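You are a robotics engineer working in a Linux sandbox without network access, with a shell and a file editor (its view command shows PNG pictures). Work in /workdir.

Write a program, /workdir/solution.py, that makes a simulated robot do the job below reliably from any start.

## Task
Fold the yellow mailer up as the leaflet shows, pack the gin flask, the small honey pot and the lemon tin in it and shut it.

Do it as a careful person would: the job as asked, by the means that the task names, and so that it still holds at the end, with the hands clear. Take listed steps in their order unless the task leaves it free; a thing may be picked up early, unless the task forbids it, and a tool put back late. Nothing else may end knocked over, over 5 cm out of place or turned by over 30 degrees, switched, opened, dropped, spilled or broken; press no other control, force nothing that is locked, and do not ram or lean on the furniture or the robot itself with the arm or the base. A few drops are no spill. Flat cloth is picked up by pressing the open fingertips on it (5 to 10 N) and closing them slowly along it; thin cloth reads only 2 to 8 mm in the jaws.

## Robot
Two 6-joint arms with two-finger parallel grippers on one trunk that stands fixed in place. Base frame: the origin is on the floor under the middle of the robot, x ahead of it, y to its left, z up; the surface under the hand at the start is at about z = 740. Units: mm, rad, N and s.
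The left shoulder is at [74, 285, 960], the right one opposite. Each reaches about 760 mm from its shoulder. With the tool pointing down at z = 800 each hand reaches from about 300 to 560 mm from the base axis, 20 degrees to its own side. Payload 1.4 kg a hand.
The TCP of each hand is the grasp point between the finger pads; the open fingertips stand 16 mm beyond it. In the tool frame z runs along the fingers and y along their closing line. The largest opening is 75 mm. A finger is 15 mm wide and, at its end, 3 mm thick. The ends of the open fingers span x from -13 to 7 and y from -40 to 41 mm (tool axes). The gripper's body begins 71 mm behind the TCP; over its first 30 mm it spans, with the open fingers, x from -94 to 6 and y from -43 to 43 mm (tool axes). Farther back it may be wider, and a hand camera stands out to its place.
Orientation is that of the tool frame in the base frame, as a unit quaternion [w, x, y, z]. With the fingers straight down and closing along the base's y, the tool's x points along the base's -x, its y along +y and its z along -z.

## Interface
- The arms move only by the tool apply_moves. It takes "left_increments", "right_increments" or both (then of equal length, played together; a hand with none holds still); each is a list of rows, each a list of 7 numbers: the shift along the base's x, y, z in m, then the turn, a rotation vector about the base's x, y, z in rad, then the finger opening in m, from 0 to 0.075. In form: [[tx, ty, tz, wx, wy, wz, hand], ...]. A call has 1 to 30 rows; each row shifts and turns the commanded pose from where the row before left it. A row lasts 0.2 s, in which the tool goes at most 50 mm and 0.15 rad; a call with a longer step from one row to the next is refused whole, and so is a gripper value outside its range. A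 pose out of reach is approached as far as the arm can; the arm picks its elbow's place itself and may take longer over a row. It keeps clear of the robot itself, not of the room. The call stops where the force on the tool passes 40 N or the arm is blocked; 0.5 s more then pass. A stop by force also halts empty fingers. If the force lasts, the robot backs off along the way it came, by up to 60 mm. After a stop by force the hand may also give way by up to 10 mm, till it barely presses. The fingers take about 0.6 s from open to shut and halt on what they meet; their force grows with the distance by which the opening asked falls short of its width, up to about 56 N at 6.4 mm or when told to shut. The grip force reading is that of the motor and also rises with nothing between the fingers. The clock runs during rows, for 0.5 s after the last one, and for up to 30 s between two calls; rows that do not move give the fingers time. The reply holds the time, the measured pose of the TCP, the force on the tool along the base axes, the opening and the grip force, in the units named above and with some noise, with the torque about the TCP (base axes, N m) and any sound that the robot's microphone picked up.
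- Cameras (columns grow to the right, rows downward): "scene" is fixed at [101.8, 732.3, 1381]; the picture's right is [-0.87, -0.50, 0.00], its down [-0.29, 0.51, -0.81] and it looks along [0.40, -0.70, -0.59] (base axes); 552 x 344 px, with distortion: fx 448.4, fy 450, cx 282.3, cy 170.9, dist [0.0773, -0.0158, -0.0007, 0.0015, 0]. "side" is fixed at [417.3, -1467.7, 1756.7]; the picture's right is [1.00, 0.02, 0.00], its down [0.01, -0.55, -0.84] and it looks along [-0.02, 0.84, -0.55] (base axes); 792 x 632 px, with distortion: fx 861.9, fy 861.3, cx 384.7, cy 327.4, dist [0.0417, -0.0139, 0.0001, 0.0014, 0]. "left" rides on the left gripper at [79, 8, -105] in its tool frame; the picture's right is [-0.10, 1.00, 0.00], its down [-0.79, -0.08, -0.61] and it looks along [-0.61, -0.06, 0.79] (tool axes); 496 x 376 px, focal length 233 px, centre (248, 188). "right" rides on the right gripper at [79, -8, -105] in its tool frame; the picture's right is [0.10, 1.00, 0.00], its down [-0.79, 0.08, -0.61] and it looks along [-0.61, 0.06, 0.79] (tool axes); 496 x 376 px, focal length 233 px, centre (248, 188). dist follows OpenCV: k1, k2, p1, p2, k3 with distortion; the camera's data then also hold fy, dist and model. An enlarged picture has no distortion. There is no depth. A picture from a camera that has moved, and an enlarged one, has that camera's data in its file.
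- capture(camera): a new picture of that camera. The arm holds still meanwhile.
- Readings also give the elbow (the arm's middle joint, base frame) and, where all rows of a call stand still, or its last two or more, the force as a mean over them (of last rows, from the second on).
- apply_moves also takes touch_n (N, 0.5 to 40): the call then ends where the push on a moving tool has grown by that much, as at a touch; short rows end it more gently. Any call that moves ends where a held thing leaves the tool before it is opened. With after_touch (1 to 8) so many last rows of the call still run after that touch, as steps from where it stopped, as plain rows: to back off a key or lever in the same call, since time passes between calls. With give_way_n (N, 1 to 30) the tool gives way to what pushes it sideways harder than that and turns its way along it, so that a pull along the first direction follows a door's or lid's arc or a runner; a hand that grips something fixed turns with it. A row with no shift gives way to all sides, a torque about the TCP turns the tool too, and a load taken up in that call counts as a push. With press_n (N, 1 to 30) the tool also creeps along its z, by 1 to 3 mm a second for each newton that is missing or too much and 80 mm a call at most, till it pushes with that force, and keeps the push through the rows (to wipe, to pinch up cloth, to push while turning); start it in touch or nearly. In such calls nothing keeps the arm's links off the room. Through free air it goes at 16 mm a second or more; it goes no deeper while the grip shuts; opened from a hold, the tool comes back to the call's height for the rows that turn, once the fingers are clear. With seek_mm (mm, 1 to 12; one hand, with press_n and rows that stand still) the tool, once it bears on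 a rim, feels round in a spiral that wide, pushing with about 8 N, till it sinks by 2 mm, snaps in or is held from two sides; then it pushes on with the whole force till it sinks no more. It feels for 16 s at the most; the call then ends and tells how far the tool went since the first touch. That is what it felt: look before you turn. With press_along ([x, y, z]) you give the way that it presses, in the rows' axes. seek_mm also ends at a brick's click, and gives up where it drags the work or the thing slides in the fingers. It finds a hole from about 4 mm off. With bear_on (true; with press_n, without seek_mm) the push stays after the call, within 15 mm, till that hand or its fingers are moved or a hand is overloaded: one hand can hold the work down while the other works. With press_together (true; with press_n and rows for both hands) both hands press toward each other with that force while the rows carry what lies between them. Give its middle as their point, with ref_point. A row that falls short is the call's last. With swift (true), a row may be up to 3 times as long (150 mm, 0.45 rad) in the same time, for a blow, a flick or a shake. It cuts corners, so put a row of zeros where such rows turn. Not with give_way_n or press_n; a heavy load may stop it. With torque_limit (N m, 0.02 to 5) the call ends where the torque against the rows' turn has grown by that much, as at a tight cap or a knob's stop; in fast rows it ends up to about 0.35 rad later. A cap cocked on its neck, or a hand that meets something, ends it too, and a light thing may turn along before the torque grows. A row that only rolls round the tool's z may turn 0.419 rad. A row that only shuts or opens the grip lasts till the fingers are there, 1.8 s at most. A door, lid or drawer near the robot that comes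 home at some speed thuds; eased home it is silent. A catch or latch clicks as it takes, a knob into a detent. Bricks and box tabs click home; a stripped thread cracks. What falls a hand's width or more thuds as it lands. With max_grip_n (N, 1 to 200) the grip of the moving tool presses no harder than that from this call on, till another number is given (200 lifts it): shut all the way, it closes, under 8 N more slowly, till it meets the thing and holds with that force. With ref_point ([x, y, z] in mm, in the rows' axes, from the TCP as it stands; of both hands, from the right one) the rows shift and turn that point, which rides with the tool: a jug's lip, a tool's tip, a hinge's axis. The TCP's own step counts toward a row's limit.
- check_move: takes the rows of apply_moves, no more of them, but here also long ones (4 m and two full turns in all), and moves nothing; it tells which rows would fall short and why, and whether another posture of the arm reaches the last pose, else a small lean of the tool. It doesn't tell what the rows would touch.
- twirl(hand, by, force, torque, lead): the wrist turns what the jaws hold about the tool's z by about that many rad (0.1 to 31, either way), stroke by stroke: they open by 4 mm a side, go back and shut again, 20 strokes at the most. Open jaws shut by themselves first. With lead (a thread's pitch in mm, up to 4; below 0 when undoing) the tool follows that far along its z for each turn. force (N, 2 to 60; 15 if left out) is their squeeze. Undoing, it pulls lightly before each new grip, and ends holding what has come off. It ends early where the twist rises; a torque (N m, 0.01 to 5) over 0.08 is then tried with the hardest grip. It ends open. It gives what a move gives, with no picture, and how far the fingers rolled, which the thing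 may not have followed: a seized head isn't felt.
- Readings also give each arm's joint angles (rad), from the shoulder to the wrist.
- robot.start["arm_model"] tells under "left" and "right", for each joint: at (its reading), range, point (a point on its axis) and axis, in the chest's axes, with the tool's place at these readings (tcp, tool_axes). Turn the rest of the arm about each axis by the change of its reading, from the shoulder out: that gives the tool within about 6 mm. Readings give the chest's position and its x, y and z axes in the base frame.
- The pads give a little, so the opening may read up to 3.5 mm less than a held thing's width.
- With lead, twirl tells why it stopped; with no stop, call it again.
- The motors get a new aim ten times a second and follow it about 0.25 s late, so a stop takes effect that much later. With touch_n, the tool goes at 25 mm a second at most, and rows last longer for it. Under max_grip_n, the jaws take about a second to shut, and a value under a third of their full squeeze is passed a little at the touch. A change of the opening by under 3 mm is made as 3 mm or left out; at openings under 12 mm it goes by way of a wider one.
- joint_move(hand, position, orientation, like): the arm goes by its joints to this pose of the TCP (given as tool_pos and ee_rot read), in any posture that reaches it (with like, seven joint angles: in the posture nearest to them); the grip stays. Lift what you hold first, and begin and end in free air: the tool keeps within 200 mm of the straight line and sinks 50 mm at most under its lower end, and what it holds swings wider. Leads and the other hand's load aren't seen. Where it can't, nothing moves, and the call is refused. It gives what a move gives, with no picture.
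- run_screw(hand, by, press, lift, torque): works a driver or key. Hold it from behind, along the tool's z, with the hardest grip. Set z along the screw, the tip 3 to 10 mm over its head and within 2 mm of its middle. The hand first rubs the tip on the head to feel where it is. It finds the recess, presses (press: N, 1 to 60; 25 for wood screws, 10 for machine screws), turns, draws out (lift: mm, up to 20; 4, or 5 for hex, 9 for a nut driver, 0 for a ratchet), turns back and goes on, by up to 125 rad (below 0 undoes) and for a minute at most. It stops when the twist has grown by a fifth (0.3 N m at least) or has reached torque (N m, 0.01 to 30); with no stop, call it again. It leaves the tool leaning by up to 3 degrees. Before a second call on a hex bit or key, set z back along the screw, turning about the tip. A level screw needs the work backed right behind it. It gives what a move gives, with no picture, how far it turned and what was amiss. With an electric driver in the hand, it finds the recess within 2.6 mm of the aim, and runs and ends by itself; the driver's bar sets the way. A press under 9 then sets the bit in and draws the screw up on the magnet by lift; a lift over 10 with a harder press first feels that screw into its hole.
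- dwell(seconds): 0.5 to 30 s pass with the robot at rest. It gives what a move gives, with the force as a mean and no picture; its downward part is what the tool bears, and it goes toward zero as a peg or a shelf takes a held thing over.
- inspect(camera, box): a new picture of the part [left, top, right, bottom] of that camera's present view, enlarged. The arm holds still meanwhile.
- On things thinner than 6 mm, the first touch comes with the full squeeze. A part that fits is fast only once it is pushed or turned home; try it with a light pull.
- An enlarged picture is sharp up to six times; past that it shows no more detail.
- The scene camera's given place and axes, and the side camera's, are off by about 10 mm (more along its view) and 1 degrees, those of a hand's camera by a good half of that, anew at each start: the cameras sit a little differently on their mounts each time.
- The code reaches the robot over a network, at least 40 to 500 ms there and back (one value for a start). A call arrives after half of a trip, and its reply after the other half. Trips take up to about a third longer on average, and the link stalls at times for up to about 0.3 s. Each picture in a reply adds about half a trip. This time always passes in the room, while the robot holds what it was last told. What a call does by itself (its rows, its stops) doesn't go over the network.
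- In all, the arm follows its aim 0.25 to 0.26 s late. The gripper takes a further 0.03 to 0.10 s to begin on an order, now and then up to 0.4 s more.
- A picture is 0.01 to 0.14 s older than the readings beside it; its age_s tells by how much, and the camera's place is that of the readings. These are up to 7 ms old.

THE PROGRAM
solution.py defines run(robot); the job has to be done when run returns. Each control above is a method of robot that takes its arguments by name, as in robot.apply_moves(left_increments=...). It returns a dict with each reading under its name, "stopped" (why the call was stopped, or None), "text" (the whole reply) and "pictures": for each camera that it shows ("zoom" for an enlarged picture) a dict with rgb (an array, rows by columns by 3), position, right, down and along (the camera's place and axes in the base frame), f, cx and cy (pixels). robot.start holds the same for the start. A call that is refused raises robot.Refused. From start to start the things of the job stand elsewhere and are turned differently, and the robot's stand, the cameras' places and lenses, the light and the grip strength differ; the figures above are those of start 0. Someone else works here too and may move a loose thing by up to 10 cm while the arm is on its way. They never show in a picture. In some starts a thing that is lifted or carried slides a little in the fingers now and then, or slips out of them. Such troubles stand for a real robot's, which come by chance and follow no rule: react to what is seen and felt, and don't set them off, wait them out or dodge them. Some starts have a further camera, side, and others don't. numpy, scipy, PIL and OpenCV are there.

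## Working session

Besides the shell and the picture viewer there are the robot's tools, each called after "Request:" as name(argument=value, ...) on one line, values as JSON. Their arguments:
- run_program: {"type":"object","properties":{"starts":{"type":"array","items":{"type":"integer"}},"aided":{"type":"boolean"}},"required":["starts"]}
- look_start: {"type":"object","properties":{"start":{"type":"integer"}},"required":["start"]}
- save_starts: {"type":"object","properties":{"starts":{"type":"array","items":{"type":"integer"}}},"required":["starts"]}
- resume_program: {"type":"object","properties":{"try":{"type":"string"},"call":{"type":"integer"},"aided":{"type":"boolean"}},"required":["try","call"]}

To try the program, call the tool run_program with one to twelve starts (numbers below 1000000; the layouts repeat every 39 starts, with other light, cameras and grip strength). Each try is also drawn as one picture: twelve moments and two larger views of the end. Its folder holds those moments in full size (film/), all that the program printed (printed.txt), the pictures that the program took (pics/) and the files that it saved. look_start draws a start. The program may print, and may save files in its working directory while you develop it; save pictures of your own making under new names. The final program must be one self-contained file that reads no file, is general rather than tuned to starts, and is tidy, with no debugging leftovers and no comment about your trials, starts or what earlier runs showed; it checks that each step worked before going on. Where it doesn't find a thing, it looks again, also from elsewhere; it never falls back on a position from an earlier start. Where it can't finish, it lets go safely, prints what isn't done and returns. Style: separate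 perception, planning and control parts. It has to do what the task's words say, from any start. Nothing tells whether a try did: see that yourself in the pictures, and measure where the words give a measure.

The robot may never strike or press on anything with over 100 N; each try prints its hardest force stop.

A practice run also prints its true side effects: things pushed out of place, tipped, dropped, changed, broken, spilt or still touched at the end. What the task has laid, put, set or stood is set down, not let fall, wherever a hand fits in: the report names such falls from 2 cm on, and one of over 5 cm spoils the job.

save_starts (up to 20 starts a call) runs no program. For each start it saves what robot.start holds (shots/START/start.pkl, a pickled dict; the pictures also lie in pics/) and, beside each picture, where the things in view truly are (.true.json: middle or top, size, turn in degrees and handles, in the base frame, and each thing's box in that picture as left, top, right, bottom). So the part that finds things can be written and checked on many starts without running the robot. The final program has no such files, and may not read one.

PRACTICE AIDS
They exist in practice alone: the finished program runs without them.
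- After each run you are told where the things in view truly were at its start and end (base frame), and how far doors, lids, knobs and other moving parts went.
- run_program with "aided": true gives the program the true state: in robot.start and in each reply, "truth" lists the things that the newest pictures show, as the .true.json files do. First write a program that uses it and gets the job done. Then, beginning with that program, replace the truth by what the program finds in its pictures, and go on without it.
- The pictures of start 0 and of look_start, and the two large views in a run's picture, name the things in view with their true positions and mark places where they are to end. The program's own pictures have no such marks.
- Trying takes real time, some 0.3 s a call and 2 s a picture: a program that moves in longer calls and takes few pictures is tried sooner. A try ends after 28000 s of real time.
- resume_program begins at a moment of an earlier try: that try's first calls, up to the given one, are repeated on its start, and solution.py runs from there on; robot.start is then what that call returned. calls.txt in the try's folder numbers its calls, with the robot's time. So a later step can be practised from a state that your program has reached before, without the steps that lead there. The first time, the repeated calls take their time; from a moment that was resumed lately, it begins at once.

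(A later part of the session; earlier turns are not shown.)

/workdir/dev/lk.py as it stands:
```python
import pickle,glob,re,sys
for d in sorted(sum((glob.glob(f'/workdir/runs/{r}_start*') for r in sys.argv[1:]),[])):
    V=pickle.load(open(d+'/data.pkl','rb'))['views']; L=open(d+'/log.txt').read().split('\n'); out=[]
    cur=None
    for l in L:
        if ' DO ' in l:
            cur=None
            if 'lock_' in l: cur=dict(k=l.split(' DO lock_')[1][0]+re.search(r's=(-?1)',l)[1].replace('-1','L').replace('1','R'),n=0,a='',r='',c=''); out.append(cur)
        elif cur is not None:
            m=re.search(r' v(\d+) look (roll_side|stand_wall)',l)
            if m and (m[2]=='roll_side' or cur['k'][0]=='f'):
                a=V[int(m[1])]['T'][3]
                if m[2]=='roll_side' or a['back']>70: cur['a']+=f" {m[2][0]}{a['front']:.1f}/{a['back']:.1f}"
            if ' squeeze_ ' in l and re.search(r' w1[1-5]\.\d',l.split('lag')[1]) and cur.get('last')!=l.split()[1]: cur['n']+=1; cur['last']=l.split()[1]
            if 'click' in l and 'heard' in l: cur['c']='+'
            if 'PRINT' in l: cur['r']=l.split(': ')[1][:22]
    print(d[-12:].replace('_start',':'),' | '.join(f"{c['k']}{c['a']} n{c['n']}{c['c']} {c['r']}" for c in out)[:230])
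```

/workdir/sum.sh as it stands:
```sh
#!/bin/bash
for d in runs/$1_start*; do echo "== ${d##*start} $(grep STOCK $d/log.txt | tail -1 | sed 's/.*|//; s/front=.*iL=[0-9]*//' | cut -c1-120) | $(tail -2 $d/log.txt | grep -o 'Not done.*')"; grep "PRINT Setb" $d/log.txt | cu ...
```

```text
truly, parts that move: yellow mailer right inner wall turns from 90 (shut) to 0 (open) degrees: 0 at the start, 0 to 106.1 on the way, 96.7 at the end; yellow mailer right wall top turns from 90 (shut) to 0 (open) degrees: 0 at the start, 0 to 99.6 on the way, 82.5 at the end; yellow mailer right outer wall turns from 90 (shut) to 0 (open) degrees: -0 at the start, -0 to 90.5 on the way, 89.6 at the end; yellow mailer right back ear turns from 90 (shut) to 0 (open) degrees: 0 at the start, 0 to 172 on the way, 89.5 at the end; yellow mailer right front ear turns from 90 (shut) to 0 (open) degrees: -0 at the start, -0 to 172 on the way, 89.5 at the end; yellow mailer left front ear turns from 90 (shut) to 0 (open) degrees: -0 at the start, -0 to 172 on the way, 89.5 at the end; yellow mailer front wall turns from 90 (shut) to 0 (open) degrees: 0 at the start, 0 to 92.1 on the way, 89.1 at the end; yellow mailer right lid wing turns from 90 (shut) to 0 (open) degrees: 0 at the start, 0 to 172 on the way, 91.2 at the end

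start 206: the program ran to its end; ended at 1615 s after 669 calls; force stops 1, the hardest at 40 N; side effects: none; picture: runs/154_start206/film.png
truly, at the start (base frame, mm): yellow mailer middle [362.0, -7.0, 741.0], turned -117.0 degrees; gin flask middle [366.0, 239.0, 751.0], turned -101.0 degrees; yellow mailer inside top [366.0, -9.0, 743.0], turned -117.0 degrees; small honey pot middle [551.0, -395.0, 756.0], turned 159.0 degrees; lemon tin middle [415.0, -273.0, 749.0], turned 69.0 degrees; yellow mailer left front ear middle [340.0, 131.0, 741.0], turned to -0.0 degrees (shut 90.0, open 0.0); yellow mailer front wall middle [288.0, 30.0, 741.0], turned to 0.0 degrees (shut 90.0, open 0.0); yellow mailer left outer wall middle [417.0, 102.0, 741.0], turned to -0.0 degrees (shut 90.0, open 0.0); yellow mailer left wall top middle [431.0, 131.0, 741.0], turned to 0.0 degrees (shut 90.0, open 0.0); yellow mailer left inner wall middle [446.0, 160.0, 741.0], turned to 0.0 degrees (shut 90.0, open 0.0); yellow mailer left back ear middle [486.0, 58.0, 741.0], turned to 0.0 degrees (shut 90.0, open 0.0); yellow mailer back wall middle [436.0, -44.0, 741.0], turned to -0.0 degrees (shut 90.0, open 0.0); yellow mailer right front ear middle [238.0, -72.0, 741.0], turned to -0.0 degrees (shut 90.0, open 0.0); yellow mailer right outer wall middle [307.0, -117.0, 741.0], turned to -0.0 degrees (shut 90.0, open 0.0); yellow mailer right inner wall middle [278.0, -174.0, 741.0], turned to 0.0 degrees (shut 90.0, open 0.0); yellow mailer right wall top middle [293.0, -146.0, 741.0], turned to 0.0 degrees (shut 90.0, open 0.0)
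truly, at the end (base frame, mm): yellow mailer middle [403.0, -12.0, 741.0], turned -94.0 degrees; gin flask middle [430.0, 5.0, 754.0], turned 176.0 degrees; yellow mailer inside top [407.0, -12.0, 743.0], turned -94.0 degrees; small honey pot middle [384.0, 24.0, 759.0], turned 146.0 degrees; yellow mailer right wall top middle [397.0, -102.0, 800.0], turned to 81.3 degrees (shut 90.0, open 0.0); yellow mailer left wall top middle [410.0, 78.0, 800.0], turned to 81.5 degrees (shut 90.0, open 0.0); yellow mailer left front ear middle [379.0, 80.0, 769.0], turned to 89.5 degrees (shut 90.0, open 0.0); yellow mailer right lid wing middle [398.0, -93.0, 776.0], turned to 92.3 degrees (shut 90.0, open 0.0); yellow mailer right outer wall middle [397.0, -105.0, 771.0], turned to 89.6 degrees (shut 90.0, open 0.0); yellow mailer right inner wall middle [397.0, -98.0, 772.0], turned to 97.9 degrees (shut 90.0, open 0.0); yellow mailer left lid wing middle [410.0, 68.0, 776.0], turned to 94.6 degrees (shut 90.0, open 0.0); yellow mailer left outer wall middle [410.0, 82.0, 771.0], turned to 89.6 degrees (shut 90.0, open 0.0); yellow mailer left inner wall middle [409.0, 75.0, 772.0], turned to 97.8 degrees (shut 90.0, open 0.0); yellow mailer right back ear middle [427.0, -104.0, 769.0], turned to 89.5 degrees (shut 90.0, open 0.0); yellow mailer left back ear middle [439.0, 76.0, 769.0], turned to 89.5 degrees (shut 90.0, open 0.0); yellow mailer lid middle [404.0, -12.0, 797.0], turned to 91.2 degrees (shut 90.0, open 0.0)
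truly, parts that move: yellow mailer left front ear turns from 90 (shut) to 0 (open) degrees: -0 at the start, -0 to 172 on the way, 89.5 at the end; yellow mailer front wall turns from 90 (shut) to 0 (open) degrees: 0 at the start, 0 to 92.5 on the way, 89.3 at the end; yellow mailer left outer wall turns from 90 (shut) to 0 (open) degrees: -0 at the start, -0 to 90.6 on the way, 89.6 at the end; yellow mailer left wall top turns from 90 (shut) to 0 (open) degrees: 0 at the start, 0 to 99.1 on the way, 81.5 at the end; yellow mailer left inner wall turns from 90 (shut) to 0 (open) degrees: 0 at the start, 0 to 109.4 on the way, 97.8 at the end; yellow mailer left back ear turns from 90 (shut) to 0 (open) degrees: 0 at the start, 0 to 172 on the way, 89.5 at the end; yellow mailer back wall turns from 90 (shut) to 0 (open) degrees: -0 at the start, -0.1 to 91.3 on the way, 91.2 at the end; yellow mailer right front ear turns from 90 (shut) to 0 (open) degrees: -0 at the start, -0 to 172 on the way, 89.5 at the end
```

```bash
cd /workdir; ./sum.sh 154; python3 dev/lk.py 154 | cut -c1-120; grep -c press_top runs/154_*/log.txt | grep -v ":0"
```

```text
== 195  lid=92 tuck=88 wR=92 wL=93 flask[-12.  23.  12.]y1 pot[-33. -26.  18.] tin[ 47. -24.  10.] | 
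== 196  lid=91 tuck=88 wR=92 wL=92 flask[13. 22. 12.]y-180 pot[ 37. -25.  18.] tin[-48. -19.  10.] | 
== 197  lid=91 tuck=88 wR=91 wL=93 flask[-15.  22.  12.]y2 pot[-37. -28.  18.] tin[ 46. -23.  10.] | 
== 198  lid=82 tuck=96 wR=92 wL=92 flask[-18.  23.  12.]y0 pot[-39. -26.  18.] tin[ 47. -26.  10.] | 
== 199  lid=91 tuck=88 wR=92 wL=93 flask[-15.  22.  12.]y0 pot[-36. -25.  18.] tin[ 43. -25.  10.] | 
      1 crease the ears and flaps: a move would meet the limit of reach of its left hand.
== 200  lid=-0 tuck=-0 wR=0 wL=0  | 
      1 pack the flask: the flask does not get down to the floor of the mailer.
      1 pack the flask: the left hand cannot reach.
      4 pack the flask: no way was found to pack the flask.
== 201  lid=91 tuck=88 wR=91 wL=92 flask[21. 23. 12.]y180 pot[ 38. -26.  18.] tin[-47. -20.  10.] | 
== 202  lid=91 tuck=88 wR=91 wL=94 flask[-11.  24.  12.]y2 pot[-39. -26.  18.] tin[ 43. -19.  10.] | 
      1 pack the flask: the flask does not get down to the floor of the mailer.
== 203  lid=91 tuck=88 wR=91 wL=92 flask[-12.  23.  12.]y-1 pot[-36. -24.  18.] tin[ 45. -20.  10.] | 
== 204  lid=91 tuck=88 wR=91 wL=93 flask[16. 24. 12.]y-178 pot[ 40. -25.  18.] tin[-42. -20.  10.] | 
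== 205  lid=91 tuck=88 wR=91 wL=93 flask[-12.  24.  12.]y-1 pot[-35. -24.  18.] tin[ 50. -15.  10.] | 
== 206  lid=91 tuck=88 wR=92 wL=95 flask[-19.  26.  12.]y-0 pot[-35. -21.  18.] tin[ 44. -22.  10.] | 
154:195 fL s88.6/87.0 r88.9/86.7 n0+  | sR r89.2/86.6 n1+ 
154:196 fR s88.3/88.8 r88.5/88.6 n1+  | sL r87.0/88.3 n1+ 
154:197 fR s87.7/88.5 r88.0/88.4 n1+  | sL r88.3/88.2 n1+ 
154:198 fL s87.7/89.4 r87.9/89.2 n1+  | sR r88.1/89.1 n1+ 
154:199 fR s88.1/87.4 r88.4/87.1 n1+  | sL r88.8/87.2 n1+ 
154:200 fR s88.2/87.7 r88.5/87.5 n0+  | sL r87.7/87.4 n0+ 
154:201 fR s88.0/85.9 r88.3/85.6 n1+  | sL r86.5/86.3 n1+ 
154:202 fR s88.8/88.3 r89.0/88.1 n1+  | sL r89.2/88.0 n1+ 
154:203 fR s88.3/86.2 r88.5/85.9 n1+  | sL r89.0/86.3 n1+ 
154:204 fR s89.1/84.5 r89.4/84.2 n1+  | sL r88.7/86.3 n1+ 
154:205 fR s88.5/88.6 r88.8/88.3 n1+  | sL r88.7/88.3 n1+ 
154:206 fR s88.1/85.0 r88.4/84.8 n1+  | sL r87.7/86.4 n0+ 
```

```bash
cd /workdir; ls; wc -l src/*.py; cat dev/opt.py; cat sum.sh; ./sum.sh 154 | cut -c1-220
```

```text
build.sh
dev
fallback_137.py
last.sh
pics
pr.sh
runs
shots
solution.py
src
src_121
start0
sum.sh
tl.sh
tr.sh
v
   116 src/10_geometry.py
   112 src/20_arm.py
   178 src/30_mailer.py
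   381 src/40_vision.py
    68 src/42_track.py
   158 src/45_find.py
   399 src/50_plan.py
   466 src/60_control.py
   105 src/70_survey.py
    53 src/72_things.py
    97 src/74_flat.py
   243 src/76_walls.py
    62 src/78_pack.py
   169 src/80_lid.py
   237 src/90_job.py
  2844 total
dict(cheat=0,setbacks=6,freeze=0,looks=1,resume=['154'],trace=('stand_walls','crease_side','roll_side','squeeze_side','bear_down','lower_lid','tuck_in'),until='x')#!/bin/bash
for d in runs/$1_start*; do echo "== ${d##*start} $(grep STOCK $d/log.txt | tail -1 | sed 's/.*|//; s/front=.*iL=[0-9]*//' | cut -c1-120) | $(tail -2 $d/log.txt | grep -o 'Not done.*')"; grep "PRINT Setb" $d/log.txt | cut -c31-150 | uniq -c | head -5; done
== 195  lid=92 tuck=88 wR=92 wL=93 flask[-12.  23.  12.]y1 pot[-33. -26.  18.] tin[ 47. -24.  10.] | 
== 196  lid=91 tuck=88 wR=92 wL=92 flask[13. 22. 12.]y-180 pot[ 37. -25.  18.] tin[-48. -19.  10.] | 
== 197  lid=91 tuck=88 wR=91 wL=93 flask[-15.  22.  12.]y2 pot[-37. -28.  18.] tin[ 46. -23.  10.] | 
== 198  lid=82 tuck=96 wR=92 wL=92 flask[-18.  23.  12.]y0 pot[-39. -26.  18.] tin[ 47. -26.  10.] | 
== 199  lid=91 tuck=88 wR=92 wL=93 flask[-15.  22.  12.]y0 pot[-36. -25.  18.] tin[ 43. -25.  10.] | 
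      1 crease the ears and flaps: a move would meet the limit of reach of its left hand.
== 200  lid=-0 tuck=-0 wR=0 wL=0  | 
      1 pack the flask: the flask does not get down to the floor of the mailer.
      1 pack the flask: the left hand cannot reach.
      4 pack the flask: no way was found to pack the flask.
== 201  lid=91 tuck=88 wR=91 wL=92 flask[21. 23. 12.]y180 pot[ 38. -26.  18.] tin[-47. -20.  10.] | 
== 202  lid=91 tuck=88 wR=91 wL=94 flask[-11.  24.  12.]y2 pot[-39. -26.  18.] tin[ 43. -19.  10.] | 
      1 pack the flask: the flask does not get down to the floor of the mailer.
== 203  lid=91 tuck=88 wR=91 wL=92 flask[-12.  23.  12.]y-1 pot[-36. -24.  18.] tin[ 45. -20.  10.] | 
== 204  lid=91 tuck=88 wR=91 wL=93 flask[16. 24. 12.]y-178 pot[ 40. -25.  18.] tin[-42. -20.  10.] | 
== 205  lid=91 tuck=88 wR=91 wL=93 flask[-12.  24.  12.]y-1 pot[-35. -24.  18.] tin[ 50. -15.  10.] | 
== 206  lid=91 tuck=88 wR=92 wL=95 flask[-19.  26.  12.]y-0 pot[-35. -21.  18.] tin[ 44. -22.  10.] | 
```

```bash
cd /workdir; cat src/78_pack.py
```

```text
# ======================================================================================
# Skills: packing
# ======================================================================================

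PACKING_PITCHES = {'flask': (10, 0, 20), 'pot': (21,), 'tin': (26,)}


def stow(stance, turn, way):
    """Lower the held thing into the mailer, its foot along these points, and let go of it."""
    hand, name = stance.hand, stance.hand.load.thing.name
    goals = [Goal(point, turn, 0, at=hand.load.foot) for point in way]
    stance.approach(lambda: goals[0])
    stance.keep_clear(goals, ('lid', 'tuck', 'wing'), fingers=False)
    stance.keep_clear(goals, ('inner', 'top'))
    for goal in goals[1:]:
        stance.move(goal, step=8)
        if stance.lag()[2] < -7:
            stance.move(goals[0], step=10)
            raise Setback(f'the {name} does not get down to the floor of the mailer')
    stance.rig.require(hand.holds(), f'the {name} slipped out of the fingers')
    width, hand.load = hand.load.thing.size[1] + 10, None
    stance.rig.world.packed[name] = vec(way[-1][0] * stance.end, way[-1][1])
    stance.move(Goal(goals[-1].place - stance.lag() * (0.7, 0.7, 0), at=goals[-1].at))
    stance.move(Goal(width=width), hold=3)
    stance.move(stance.now.moved((-0.1 * way[-1][0], -5, 72)), step=15)


def pack_flask(rig, side, grip):
    """Lay the flask along the middle of the floor, with room beside its cap."""
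    rest(rig, -side)
    pick(rig, side, 'flask', *grip)
    x = 10.5 if grip[0] == 0 else -15 - 0.3 * grip[1]
    stow(Stance(rig, side), facing(90, grip[1], -4), [(x, -7, 72), (x, -3, 30), (x, -2, 12), (x, -2, 1)])


def make_room(rig, side, pitch):
    """Put the fingers between the flask and the front wall and spread them, which slides the flask to the back."""
    stance, x = Stance(rig, side), rig.world.packed['flask'][0]
    entry = Goal((1.35 * x * side, -27, 75), facing(90, pitch, 10), 0)
    stance.approach(lambda: entry)
    stance.keep_clear([entry, entry.moved((0, 5, -63), width=30)], ('lid', 'tuck', 'wing', 'inner', 'top'))
    stance.move(entry.moved((0, -9, -43)), entry.moved((0, -9, -63)), step=8)
    blocked = stance.lag()[2] < -7
    if not blocked:
        stance.move(*[entry.moved((0, -9 + 13.5 * share, -63), width=30 * share) for share in np.linspace(0.2, 1, 5)], hold=2)
        rig.world.packed['flask'] = vec(x, 25)
    stance.move(entry.moved((0, -3, -60), width=0), entry, step=12)
    rig.require(not blocked, 'there is no gap before the flask')


def pack_round(rig, side, name, grip):
    """Stand the pot close before the flask's body, or lay the tin in the nook by its cap: the tuck flap needs room at the front."""
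    body = np.sign(rig.world.packed['flask'][0]) * side
    rest(rig, -side)
    pick(rig, side, name, *grip)
    if name == 'pot':
        roll, way = 0, [(35, -24, 72), (35, -27, 36), (35, -27, 14), (35, -24, 4), (35, -18, 0.5)]
    else:
        roll, way = 9 * body, [(-42, -22, 72), (-43, -21, 38), (-44, -21, 16), (-45, -19, 7), (-47, -14, 4)]
    stow(Stance(rig, side), leaning(grip[1], roll), [(x * body, y, z) for x, y, z in way])
```

```bash
cd /workdir; cat src/80_lid.py
```

```text
# ======================================================================================
# Skills: creasing the wings and the tuck flap, and shutting the lid
# ======================================================================================

def pinch_wing(stance):
    def aim():
        return on_wing(stance.angle('wing'), stance.angle('lid'), max(12, stance.angle('wing')), width=40)

    stance.approach(lambda: aim().back(50), {'wing': 5})
    stance.move(aim(), step=12)
    stance.pinch(0.8, 5.5, 'a wing')
    stance.expect({'wing': max(12, stance.angle('wing'))})


def twist_wings(rig):
    """Crease both wings at once, so that the twists cancel and the tray stays put."""
    stances = Stance(rig, RIGHT), Stance(rig, LEFT)
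    for stance in stances:
        pinch_wing(stance)
    together(rig, {stance: [on_wing(fold, stance.angle('lid')) for fold, in between([[stance.angle('wing')], [88], [55]], (6, 3))]
                   for stance in stances}, step=8)
    for stance in stances:
        stance.release(26, 45)
        stance.expect({'wing': 43})


def fold_wing(rig, side):
    """Squeeze a creased wing against the lid, so far that it springs back to stand just past square."""
    worker, holder = Stance(rig, side), Stance(rig, -side)
    pinch_side(holder)
    holder.move(Goal(force=-5 * Z))

    def aim():
        return round_wing(worker.angle('wing') - 13, worker.angle('lid'), 12)

    worker.approach(lambda: aim().moved(38 * X), {'wing': 5}, 2, exact=False)
    worker.move(aim(), free=True)
    rig.settle(side)
    start, lid = worker.angle('wing'), worker.angle('lid')
    worker.move(*[round_wing(fold, lid, np.interp(fold, (125, 165), (14, CARD / 2)),
                             force=-np.interp(fold, (45, 90, 135, 165), (0, 2.5, 2.5, 1)) * X)
                  for fold in np.linspace(start, 165, 9)], step=8)
    worker.pinch(2.8, 14, 'the folded wing')
    worker.move(*[round_wing(fold, lid, 6, force=NO_FORCE) for fold in (160, 140, 120, 100)],
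                round_wing(80, lid, 8).moved(40 * X), step=10)
    worker.expect({'wing': 92})
    holder.release(30, 45)


def twist_tuck(rig, side):
    """Crease the tuck flap, while the other hand steadies the lid by a wing."""
    worker, holder = Stance(rig, side), Stance(rig, -side)
    pinch_wing(holder)

    def aim():
        return on_tuck(worker.angle('tuck'), worker.angle('lid'), max(22, worker.angle('tuck')), width=50)

    worker.approach(lambda: aim().moved((0, -8, 35)), shift=2)
    worker.move(aim(), step=12)
    worker.pinch(0.8, 5.5, 'the tuck flap')
    keys = (45, -3), (70, -8), (96, -14), (78, -7), (60, 0)
    together(rig, {worker: [on_tuck(*key) for key in keys], holder: [on_wing(holder.angle('wing'), lid) for _, lid in keys]}, step=8)
    worker.release(50, 45)
    worker.expect({'tuck': 44, 'lid': 0})
    holder.release(26, 45)


def pinch_wing_square(stance):
    """Set a wing square: farther out it lands on the side wall, farther in the tuck flap lands on it."""
    def aim():
        return on_wing(92.5, stance.angle('lid'), at=(104, 160), slant=76 - stance.angle('lid'), width=36)

    stance.approach(lambda: aim().back(55), shift=1.2)
    stance.move(aim(), step=12)
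    stance.pinch(0.8, 5.5, 'a wing')


def plant_behind(holder):
    """Plant the shut fingers on the counter behind the back wall, so that the tray cannot slide away."""
    def aim(x, y, z, **rest):
        return Goal((x, y, z), leaning(2, 48), 0, at=6 * X, **rest)

    holder.approach(lambda: aim(45, 72, 45))
    holder.move(aim(20, 66, 12), aim(20, 58, 8), aim(20, 58, -1), Goal(force=-8 * Z), step=8)


def grip_tuck(worker, slant, tilt, midway):
    """Fold the tuck flap past square and hold it so against the lid; midway is done when it stands nearly square.

    Creased any further, it would not spring against the front wall, and it is that which keeps the lid shut.
    Tells how hard the flap pushes back.
    """
    def aim():
        return round_tuck(min(90, worker.angle('tuck')) - 18, worker.angle('lid'), 16, slant, 0)

    def way(fold):
        return unit(about(X, lid) @ vec(0, np.interp(fold, (40, 75, 96), (-0.4, 0, 0.3)), -1))

    def steps(*folds):
        return [(round_tuck(fold, lid, np.interp(fold, (90, 120), (12, 5)), slant, np.interp(fold, (70, 120), (0, tilt))), way(fold))
                for fold in np.linspace(*folds)]

    worker.approach(lambda: aim().back(35), {'tuck': 5, 'lid': 4}, 2, exact=False)
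    worker.move(aim(), free=True)
    worker.rig.settle(worker.side)
    start, lid = min(worker.angle('tuck'), 80), worker.angle('lid')
    force = worker.follow(steps(start, 88, int((88 - start) / 13) + 2), most=10, within=3.5)
    worker.expect({'tuck': 80})
    midway()
    force = 0.75 * worker.follow(steps(96, 114, 3), force, most=10)
    force = worker.follow([(hold_tuck(lid, slant, tilt), way(120))], force, most=10, within=5)
    worker.expect({'tuck': 120})
    return force


def lower_lid(worker, slant, tilt, spring):
    """Swing the lid down in stages, until the held tuck flap is behind the front wall."""
    start, push = worker.angle('lid'), 1.5
    stages = [start] + [lid for lid in (12, 22, 34, 46, 56, 66) if lid > start + 5] + [75]
    for begin, end in zip(stages, stages[1:]):
        goals = [hold_tuck(lid, slant, np.interp(lid, (start, start + 20), (tilt, 26)),
                           force=about(X, lid) @ vec(0, -push, -np.interp(lid - start, (20, 55), (0.85 * spring, 0))))
                 for lid in np.linspace(begin, end, 4)[1:]]
        worker.move(*goals, step=6, hold=1)
        worker.expect({'lid': end})
        if worker.lag()[2] < -16:
            worker.move(*[hold_tuck(lid, slant, 26, force=NO_FORCE) for lid in np.linspace(end, start, 8)[1:]], step=8)
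            raise Setback('a wing caught on a side wall')
        push = np.clip(push + 0.5 * worker.shortfall(goals[-1], about(X, end) @ -Y), 0, 5)


def tuck_in(worker, slant):
    """Keep the lid down with the rear finger while the front one lets the tuck flap go, and press the lid home."""
    for keys in (((76, 42, 35, 3), (77, 52, 44, 3.5), (78, 62, 56, 3.5)), ((82, 70, 60, 4), (86, 78, 60, 4)), ((90, 84, 60, 6), (92, 86, 60, 10))):
        worker.move(*[behind_lid(lid, 184, CARD / 2, slant, tilt, width, force=-weight * Z) for lid, tilt, width, weight in keys], step=5, hold=2)
    worker.move(behind_lid(90, 184, CARD / 2, slant, 86, 60, force=NO_FORCE), behind_lid(90, 184, 50, slant, 86, 60), step=10)
    worker.expect({'lid': 90, 'tuck': 90})


def shut_lid(rig, side, slant, tilt):
    """Set the wings square, take the lid with the tuck flap folded in, and lower it home."""
    worker, holder = Stance(rig, side), Stance(rig, -side)
    pinch_wing_square(worker)
    worker.release(20, 55)
    pinch_wing_square(holder)
    spring = grip_tuck(worker, slant, tilt, partial(holder.release, 20, 55))
    rest(rig, -side)
    lower_lid(worker, slant, tilt, spring)
    tuck_in(worker, slant)


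def shut_lid_again(rig, side, slant, tilt):
    """Take a lid that sprang back half way, and lower it home."""
    worker, holder = Stance(rig, side), Stance(rig, -side)
    plant_behind(holder)
    lower_lid(worker, slant, tilt, 0.5 * grip_tuck(worker, slant, tilt, lambda: None))
    tuck_in(worker, slant)
    holder.move(Goal(force=NO_FORCE), holder.now.back(50).moved(12 * Y))


def press_lid(rig, side):
    """Press home a lid that stands ajar with its tuck flap inside."""
    presser = Stance(rig, side)
    presser.approach(lambda: on_lid(min(90, presser.angle('lid')), 35), {'lid': 5}, 2)
    presser.move(*[on_lid(lid, weight=weight) for lid, weight in ((78, 3), (85, 5), (90, 7), (92, 12))], step=5, hold=3)
    presser.move(on_lid(90), on_lid(90, 50), step=10)
    presser.expect({'lid': 90, 'tuck': 90})
```

```bash
cd /workdir; cat src/90_job.py
```

```text
# ======================================================================================
# The job
# ======================================================================================

MOST_STEPS, MOST_SETBACKS, MOST_REPEATS = 70, 10, 14


@dataclass
class Work:
    """A step of the job: the ways to do it, the mailer's best pose for it, and how near to that is near enough."""
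    name: str
    ways: list
    pose: tuple
    slack: float = 30.
    makeshifts: object = ()
    things: tuple = ()


def first_ear_ways():
    """Every way to crease an ear, for a blank that lies askew."""
    braces = list(itertools.product((5, 75), (90, 45, 0, 135, -45, 180, -90, -135), (35, 15)))
    for (y, *brace), pitch, flip, wall, side, end in itertools.product(braces, (0, 15, 30), (1, -1), (-1, 1), NAMES, ENDS):
        yield partial(crease_ear, side=side, end=end, flip=flip, wall=wall, pitch=pitch, brace=(*brace, y * wall))


def folding_work(mailer):
    """The next step toward an open tray with both sides locked, or None."""
    angles, locked, square = mailer.angles, mailer.locked, (410, 0, -90)
    if mailer.caught() and not locked:
        return Work('free the side wall', [partial(free_side, side=mailer.caught()[0])], square, 300)
    if locked:
        return Work('lock the second side', [partial(lock_second_side, side=-locked[0])], square) if len(locked) == 1 else None
    ears = [partial(crease_ear, side=end, end=end, flip=1, wall=wall, pitch=pitch)
            for pitch in (0, 15) for end in ENDS for wall in (-1, 1)
            if angles[f'{WALLS[wall]} ear{ENDS[end]}'] < 72 and abs(angles[WALLS[wall]]) < 12]
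    flaps = [partial(crease_flap, side=end, pitch=pitch) for pitch in (0, 15) for end in ENDS
             if sum(angles[name + ENDS[end]] for name in ('outer', 'top', 'inner')) < 10]
    if len(ears) == 8:
        return Work('crease the first ear', ears, square, makeshifts=first_ear_ways())
    if ears or flaps:
        return Work('crease the ears and flaps', ears + flaps, square, 60)
    if angles['front'] < 33:
        return Work('crease the front wall', [partial(crease_front_wall, side=side, strokes=strokes)
                                              for strokes in FRONT_STROKES for side in (LEFT, RIGHT)], square)
    begun = [end for end, mark in ENDS.items() if angles['outer' + mark] > 25]
    choices = itertools.product(FRONT_GRIPS, BACK_STROKES[-1:] if begun else BACK_STROKES, begun or NAMES)
    return Work('lock the first side', [partial(lock_first_side, side=side, strokes=strokes, grip=grip)
                                        for grip, strokes, side in choices], square)


def packing_work(rig):
    """The next step toward having all things in the tray, or None."""
    world = rig.world
    if 'flask' in world.packed and world.packed['flask'][1] < 15:
        return Work('make room before the flask', [partial(make_room, side=side, pitch=pitch)
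                                                   for pitch in (10, 20, 0) for side in NAMES], (395, 0, -45), 300)
    for name in world.unpacked():
        rig.require(name in world.things, f'the {name} was not found')
        side, flask = RIGHT if world.things[name].y < 0 else LEFT, name == 'flask'
        grips = handy_grips(rig, side, name, PACKING_PITCHES[name], world.mailer.pose)
        fetch = not grips and plan_parking(rig, name, Rehearsal(rig).swept())
        if fetch:
            return Work(f'fetch the {name}', [fetch], world.mailer.pose, things=SIZES)
        grips = grips or handy_grips(rig, side, name, PACKING_PITCHES[name])
        ways = [partial(pack_flask, side=side, grip=grip) if flask else partial(pack_round, side=side, name=name, grip=grip)
                for grip in grips]
        return Work(f'pack the {name}', ways, (395, 0, -90 - side * (45 if flask else 30)), 150, things=[name])
    return None


def shutting_work(mailer):
    """The next step toward a shut lid, or None."""
    angles, square = mailer.angles, (402, 0, -90)
    wings = {end: angles['wing' + mark] for end, mark in ENDS.items()}
    if angles['lid'] > 62:
        return Work('press the lid home', [partial(press_lid, side=side) for side in NAMES], square, 300) if angles['lid'] < 87 else None
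    grips = [dict(side=side, slant=slant, tilt=tilt) for tilt in (14, 7) for slant in (35, 42) for side in NAMES]
    if angles['lid'] > 25:
        return Work('shut the lid again', [partial(shut_lid_again, **grip) for grip in grips], square, 120)
    if min(wings.values()) < 25:
        return Work('crease the wings', [partial(twist_wings)], square)
    if angles['tuck'] < 22:
        return Work('crease the tuck flap', [partial(twist_tuck, side=side) for side in NAMES], square)
    if min(wings.values()) < 72:
        return Work('fold a wing in', [partial(fold_wing, side=end) for end in ENDS if wings[end] < 72], square)
    return Work('shut the lid', [partial(shut_lid, **grip) for grip in grips], square)


def next_work(rig):
    return folding_work(rig.world.mailer) or packing_work(rig) or shutting_work(rig.world.mailer)


def handles(mailer):
    """The ways to take hold of the mailer and slide it, the plainest first."""
    sides = [(side, end) for end in ENDS for side in (end, -end)]
    sides.sort(key=lambda pair: -pair[0] * pair[1] * sin(-mailer.yaw))
    if mailer.locked:
        slide = slide_by_front if mailer.angles['lid'] > 14 else slide_by_side
        return [partial(slide, side=side, end=end, pitch=pitch) for pitch in (46, 35, 20) for side, end in sides if end in mailer.locked]
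    ears = [(side, end, wall) for wall in sorted(WALLS, key=lambda wall: mailer.angles[WALLS[wall]] > 12)
            for side, end in sides if mailer.angles[f'{WALLS[wall]} ear{ENDS[end]}'] > 72]
    return [partial(slide_by_ear, side=side, end=end, flip=flip, wall=wall * flip, pitch=pitch)
            for flip in (1, -1) for pitch in (10, 30, -10) for side, end, wall in ears]


def signature(way):
    return way.func, *(value for value in way.keywords.values() if isinstance(value, (int, str)))


def first_feasible(rig, ways, **setting):
    """The first way that passes its rehearsal; ways that were tried again and again come last."""
    ways = sorted(filter(None, ways), key=lambda way: rig.tries[signature(way)] // 2)
    return next((way for way in ways if Rehearsal(rig, **setting).passes(way)), None)


def plan_slide(rig, target):
    """A slide that takes the mailer to the target, or at least a good part of the way."""
    paths = list(itertools.islice(slides(rig.world, target), 4))
    cuts = [poses[:int(np.ceil(share * len(poses)))] for share in (1, 0.7, 0.45, 0.25) for poses in paths]
    return first_feasible(rig, (partial(handle, poses=poses) for poses in cuts for handle in handles(rig.world.mailer)
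                                if pose_gap(rig.world.mailer.pose, poses[-1]) > 6))


def plan_move(rig, work, gain=-np.inf, count=60, caution=2, spacing=1.):
    """A slide to one of the best poses at which the work can be done, if that is better by the gain."""
    world, wanted, dead_ends = rig.world, vec(*work.pose), 0
    for target in itertools.islice(poses_near(world, wanted, spacing), count * bool(handles(world.mailer))):
        if dead_ends > 2 or pose_gap(world.mailer.pose, wanted) < pose_gap(target, wanted) + gain:
            break
        if first_feasible(rig, work.ways, pose=target, things=work.things, caution=caution):
            slide = plan_slide(rig, target)
            if slide:
                return slide
            dead_ends += 1
    return None


def plan_work(rig, work):
    """The work itself if it can be done where the mailer lies, or else a slide to where it can."""
    here = first_feasible(rig, work.ways, things=work.things)
    if here:
        return plan_move(rig, work, work.slack) or here
    searches = (120, 2, 1), (200, 1, 0.5), (600, 0, 0.5)
    moves = (plan_move(rig, work, -np.inf, *search) for search in searches)
    skill = next(filter(None, moves), None) or first_feasible(rig, work.makeshifts)
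    rig.require(skill, f'no way was found to {work.name}', Infeasible)
    return skill


def handy_grips(rig, side, name, pitches, pose=None):
    """The grips with which a hand can take a thing where it is; given the mailer's pose, with room to spare."""
    return [grip for grip in grips_of(name, side, pitches)
            if Rehearsal(rig, pose, SIZES).passes(partial(pick, side=side, name=name, yaw=grip[0], pitch=grip[1]))]


def plan_parking(rig, name, swept):
    """A way to set a thing down clear of the swept spheres, where it is easy to take again."""
    world, thing = rig.world, rig.world.things[name]
    for side in sorted(NAMES, key=lambda side: side * thing.y):
        grips = handy_grips(rig, side, name, (10, 0, 25, 40, 50))
        for spot in itertools.islice(parking_places(world, thing, swept, vec(410, 0)), 40 * bool(grips)):
            for grip, heading in itertools.product(grips[:3], side * vec(15, 50, -20)):
                flask = name == 'flask'
                target = Thing(name, *spot[:2], heading - grip[0] * flask)
                way = partial(park, side=side, name=name, grip=grip, target=target, yaw=grip[0] if flask else heading)
                handy = grasp_of(target, way.keywords['yaw'], 5).after(rig.hands[side].goal)
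                if ARMS[side].solve(handy.place, handy.turn)[1] > 0.15 and Rehearsal(rig, things=SIZES).passes(way):
                    return way
    return None


def plan(rig, work):
    """The next skill to run: first of all, whatever stands in the way of the work is set aside."""
    skill = plan_work(rig, work)
    subjects = work.things if skill in work.ways else ()
    rehearsal = Rehearsal(rig, things=subjects)
    rehearsal.passes(skill)
    swept = rehearsal.swept()
    blocking = [name for name, thing in rig.world.things.items() if name not in subjects and room_for(thing, swept) < 8]
    return next(filter(None, (plan_parking(rig, name, swept) for name in blocking)), skill)


def let_go(rig):
    """Put back what is held; open both hands where they are, without pushing, and draw them back."""
    for side, hand in rig.hands.items():
        with contextlib.suppress(Setback):
            hand.rebase(hand.goal.width)
            rig.move({side: Goal()})
            if hand.load and hand.holds():
                put_back(rig, side)
            elif hand.load:
                rig.world.slipped[hand.load.thing.name] = rig.world.mailer.local(hand.tip(hand.load.foot))[:2]
    for side, hand in rig.hands.items():
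        with contextlib.suppress(Setback):
            hand.load = None
            rig.move({side: Goal(width=min(OPEN, hand.width + 14))}, hold=3, max_grip_n=200)
            if hand.goal.place[2] < TABLE + 240:
                rig.move({side: hand.goal.back(50)}, step=12)


def left_undone(world):
    """In words, what is still to do."""
    mailer = world.mailer
    parts = ['folding the mailer up'] * (not mailer or len(mailer.locked) < 2)
    parts += [f'packing the {name}' for name in world.unpacked()]
    return parts + ['shutting the lid'] * bool(parts or shutting_work(mailer))


def run(robot):
    rig, setbacks, surveyed, repeats = Rig(robot), 0, False, collections.Counter()
    for _ in range(MOST_STEPS):
        doing, skill = 'look round', None
        try:
            (take_stock if surveyed else survey)(rig)
            surveyed, work = True, next_work(rig)
            if work is None or setbacks >= MOST_SETBACKS:
                break
            doing = work.name
            repeats[doing] += 1
            if repeats[doing] > MOST_REPEATS:
                break
            skill = plan(rig, work)
            rig.tries[signature(skill)] += skill in work.ways
            skill(rig)
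            rig.caution = 0
        except Setback as setback:
            print(f'Setback while trying to {doing}: {setback}.')
            setbacks += 1
            rig.caution += isinstance(setback, Infeasible)
            if skill and skill not in work.ways:
                rig.tries[signature(skill)] += 1
            let_go(rig)
            if setbacks > MOST_SETBACKS:
                break
    undone = left_undone(rig.world)
    print('Not done: ' + ', '.join(undone) + '.' if undone else 'The mailer is folded, packed and shut.')
```

```bash
cd /workdir; grep -n "DO \|PRINT\|STOCK" runs/154_start198/log.txt | tail -14 | cut -c1-260; ls runs/154_start198 runs/154_start198/film
```

```text
143: 520 v106 STOCK q0.86 [ 395.   -5. -119.] err[ 3.  -2.2  0.4]  | lid=-0 tuck=-0 wR=1 wL=1 flask[-16.  25.  12.]y0 pot[-37. -24.  18.] tin[ 47. -20.  10.]
144:520 DO slide_by_side s=-1 e=-1 p=46 p=[402.   0. -90.] 0.1s
147: 536 v110 STOCK q0.95 [405.  -2. -90.] err[ 1.2 -2.9  0.3]  | lid=-0 tuck=-0 wR=1 wL=-1 flask[-15.  25.  12.]y0 pot[-38. -24.  18.] tin[ 47. -20.  10.]
148:536 DO twist_wings  0.1s
151: 555 v114 STOCK q0.94 [406.  -5. -88.] err[ 0.4 -2.7  0.5]  | lid=-0 tuck=-0 wR=41 wL=40 flask[-17.  24.  12.]y-0 pot[-37. -25.  18.] tin[ 47. -21.  10.]
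152:555 DO twist_tuck s=1 0.1s
155: 578 v118 STOCK q0.87 [405.  -3. -86.] err[ 1.3 -3.1  0. ] wL=46/40 | lid=-0 tuck=44 wR=41 wL=40 flask[-15.  23.  12.]y-1 pot[-37. -26.  18.] tin[ 47. -24.  10.]
156:578 DO fold_wing s=1 0.1s
159: 603 v122 STOCK q0.95 [406.  -3. -87.] err[ 0.6 -1.7  0.3]  | lid=-1 tuck=33 wR=93 wL=40 flask[-16.  24.  12.]y-0 pot[-38. -26.  18.] tin[ 46. -24.  10.]
160:603 DO fold_wing s=-1 0.1s
163: 623 v126 STOCK q0.94 [406.  -4. -86.] err[-0.1 -1.8  0.1]  | lid=-1 tuck=33 wR=93 wL=92 flask[-16.  24.  12.]y-1 pot[-38. -26.  18.] tin[ 45. -24.  10.]
164:623 DO shut_lid s=1 s=35 t=14 0.2s
181: 680 v131 STOCK q0.97 [409.  -5. -88.] err[-0.4 -2.9  0.1]  | lid=82 tuck=96 wR=92 wL=92 flask[-18.  23.  12.]y0 pot[-39. -26.  18.] tin[ 47. -26.  10.]
182:PRINT The mailer is folded, packed and shut.
runs/154_start198:
calls.txt
data.pkl
film
film.png
log.txt
pics
printed.txt
s104.pkl
s119.pkl
s136.pkl
s153.pkl
s170.pkl
s187.pkl
s224.pkl
s240.pkl
s320.pkl
s337.pkl
s393.pkl
s409.pkl
s433.pkl
s445.pkl
s463.pkl
s49.pkl
s490.pkl
s520.pkl
s536.pkl
s555.pkl
s578.pkl
s603.pkl
s623.pkl
s69.pkl
s87.pkl
solution.py

runs/154_start198/film:
00_0s.png
01_43s.png
02_104s.png
03_164s.png
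04_233s.png
05_374s.png
06_529s.png
07_811s.png
08_958s.png
09_1125s.png
10_1387s.png
11_1569s.png
```

```bash
cd /workdir; sed -n 164,182p runs/154_start198/log.txt | cut -c1-230; ls runs/154_start198/pics | tail -8; cat dev/wrap.py | head -120
```

```text
623 DO shut_lid s=1 s=35 t=14 0.2s
  626 v127 look pinch_wing r q0.70/176 d[1.8 0.6 0.9] tip[0. 0. 0.] err[ 1.7 -1.2  1.2] 
  635 v128 look pinch_wing l q0.75/179 d[ 0.3  0.3 -1.3] tip[ 0.2 -0.1 -1.8] err[ 2.  -0.9 -0.4] 
  644 v129 look grip_tuck r q0.96/141 d[ 1.1  1.2 -0.4] tip[-0.7 -0.3 -0.2] err[0.1 1.5 1. ] 
  . 665 lower_li r -5,18,138 lag 0,5,-1 w36.7 box -0,-1,-1 front=90 back=91 lid=10 tuck=118 iR=98 wR=92 tL=83 iL=96 wL=92
  . 666 lower_li r -4,12,134 lag 0,-1,-5 w36.7  lid=14 tuck=120
  . 667 lower_li r -4,1,127 lag -0,-5,-9 w36.7  lid=21 tuck=124
  . 668 lower_li r -4,-14,114 lag 0,-0,-8 w36.8  lid=35
  . 669 lower_li r -5,-24,99 lag 0,2,-6 w36.9  lid=48
  . 670 lower_li r -5,-33,80 lag 1,6,-0 w37.1  lid=64 tuck=122
671 STOP in row 4 (right hand): the held thing left the tool; the commanded  [] lower_lid:2564<shut_lid:2588
  . 672 lower_li r -7,-30,70 lag 3,1,-4 w36.4 l -312,-73,209 lag 1,1,-0 w74.5 box -3,3,-2 lid=72
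  . 672 lower_li r -7,-30,70 lag 3,1,-4 w36.4 
  . 673 tuck_in r -1,-42,65 lag -3,-1,4 w56.2  lid=81 tuck=98 tR=82
  . 674 tuck_in r -1,-44,67 lag -3,-4,-3 w60.2 
  . 675 tuck_in r -1,-42,65 lag -4,-7,-9 w60.1  back=88 lid=84 tuck=94
  . 676 tuck_in r -1,-48,105 lag -3,0,3 w60.2  lid=82 tuck=96
 680 v131 STOCK q0.97 [409.  -5. -88.] err[-0.4 -2.9  0.1]  | lid=82 tuck=96 wR=92 wL=92 flask[-18.  23.  12.]y0 pot[-39. -26.  18.] tin[ 47. -26.  10.]
PRINT The mailer is folded, packed and shut.
694_left.json
694_left.png
703_right.json
703_right.png
739_right.json
739_right.png
740_left.json
740_left.png


# ---- development wrapper (not part of the final program) ----
import pickle, time, traceback, os, sys
np.set_printoptions(precision=1, suppress=True, linewidth=220)
exec(open('/workdir/dev/hooks.py').read())
```

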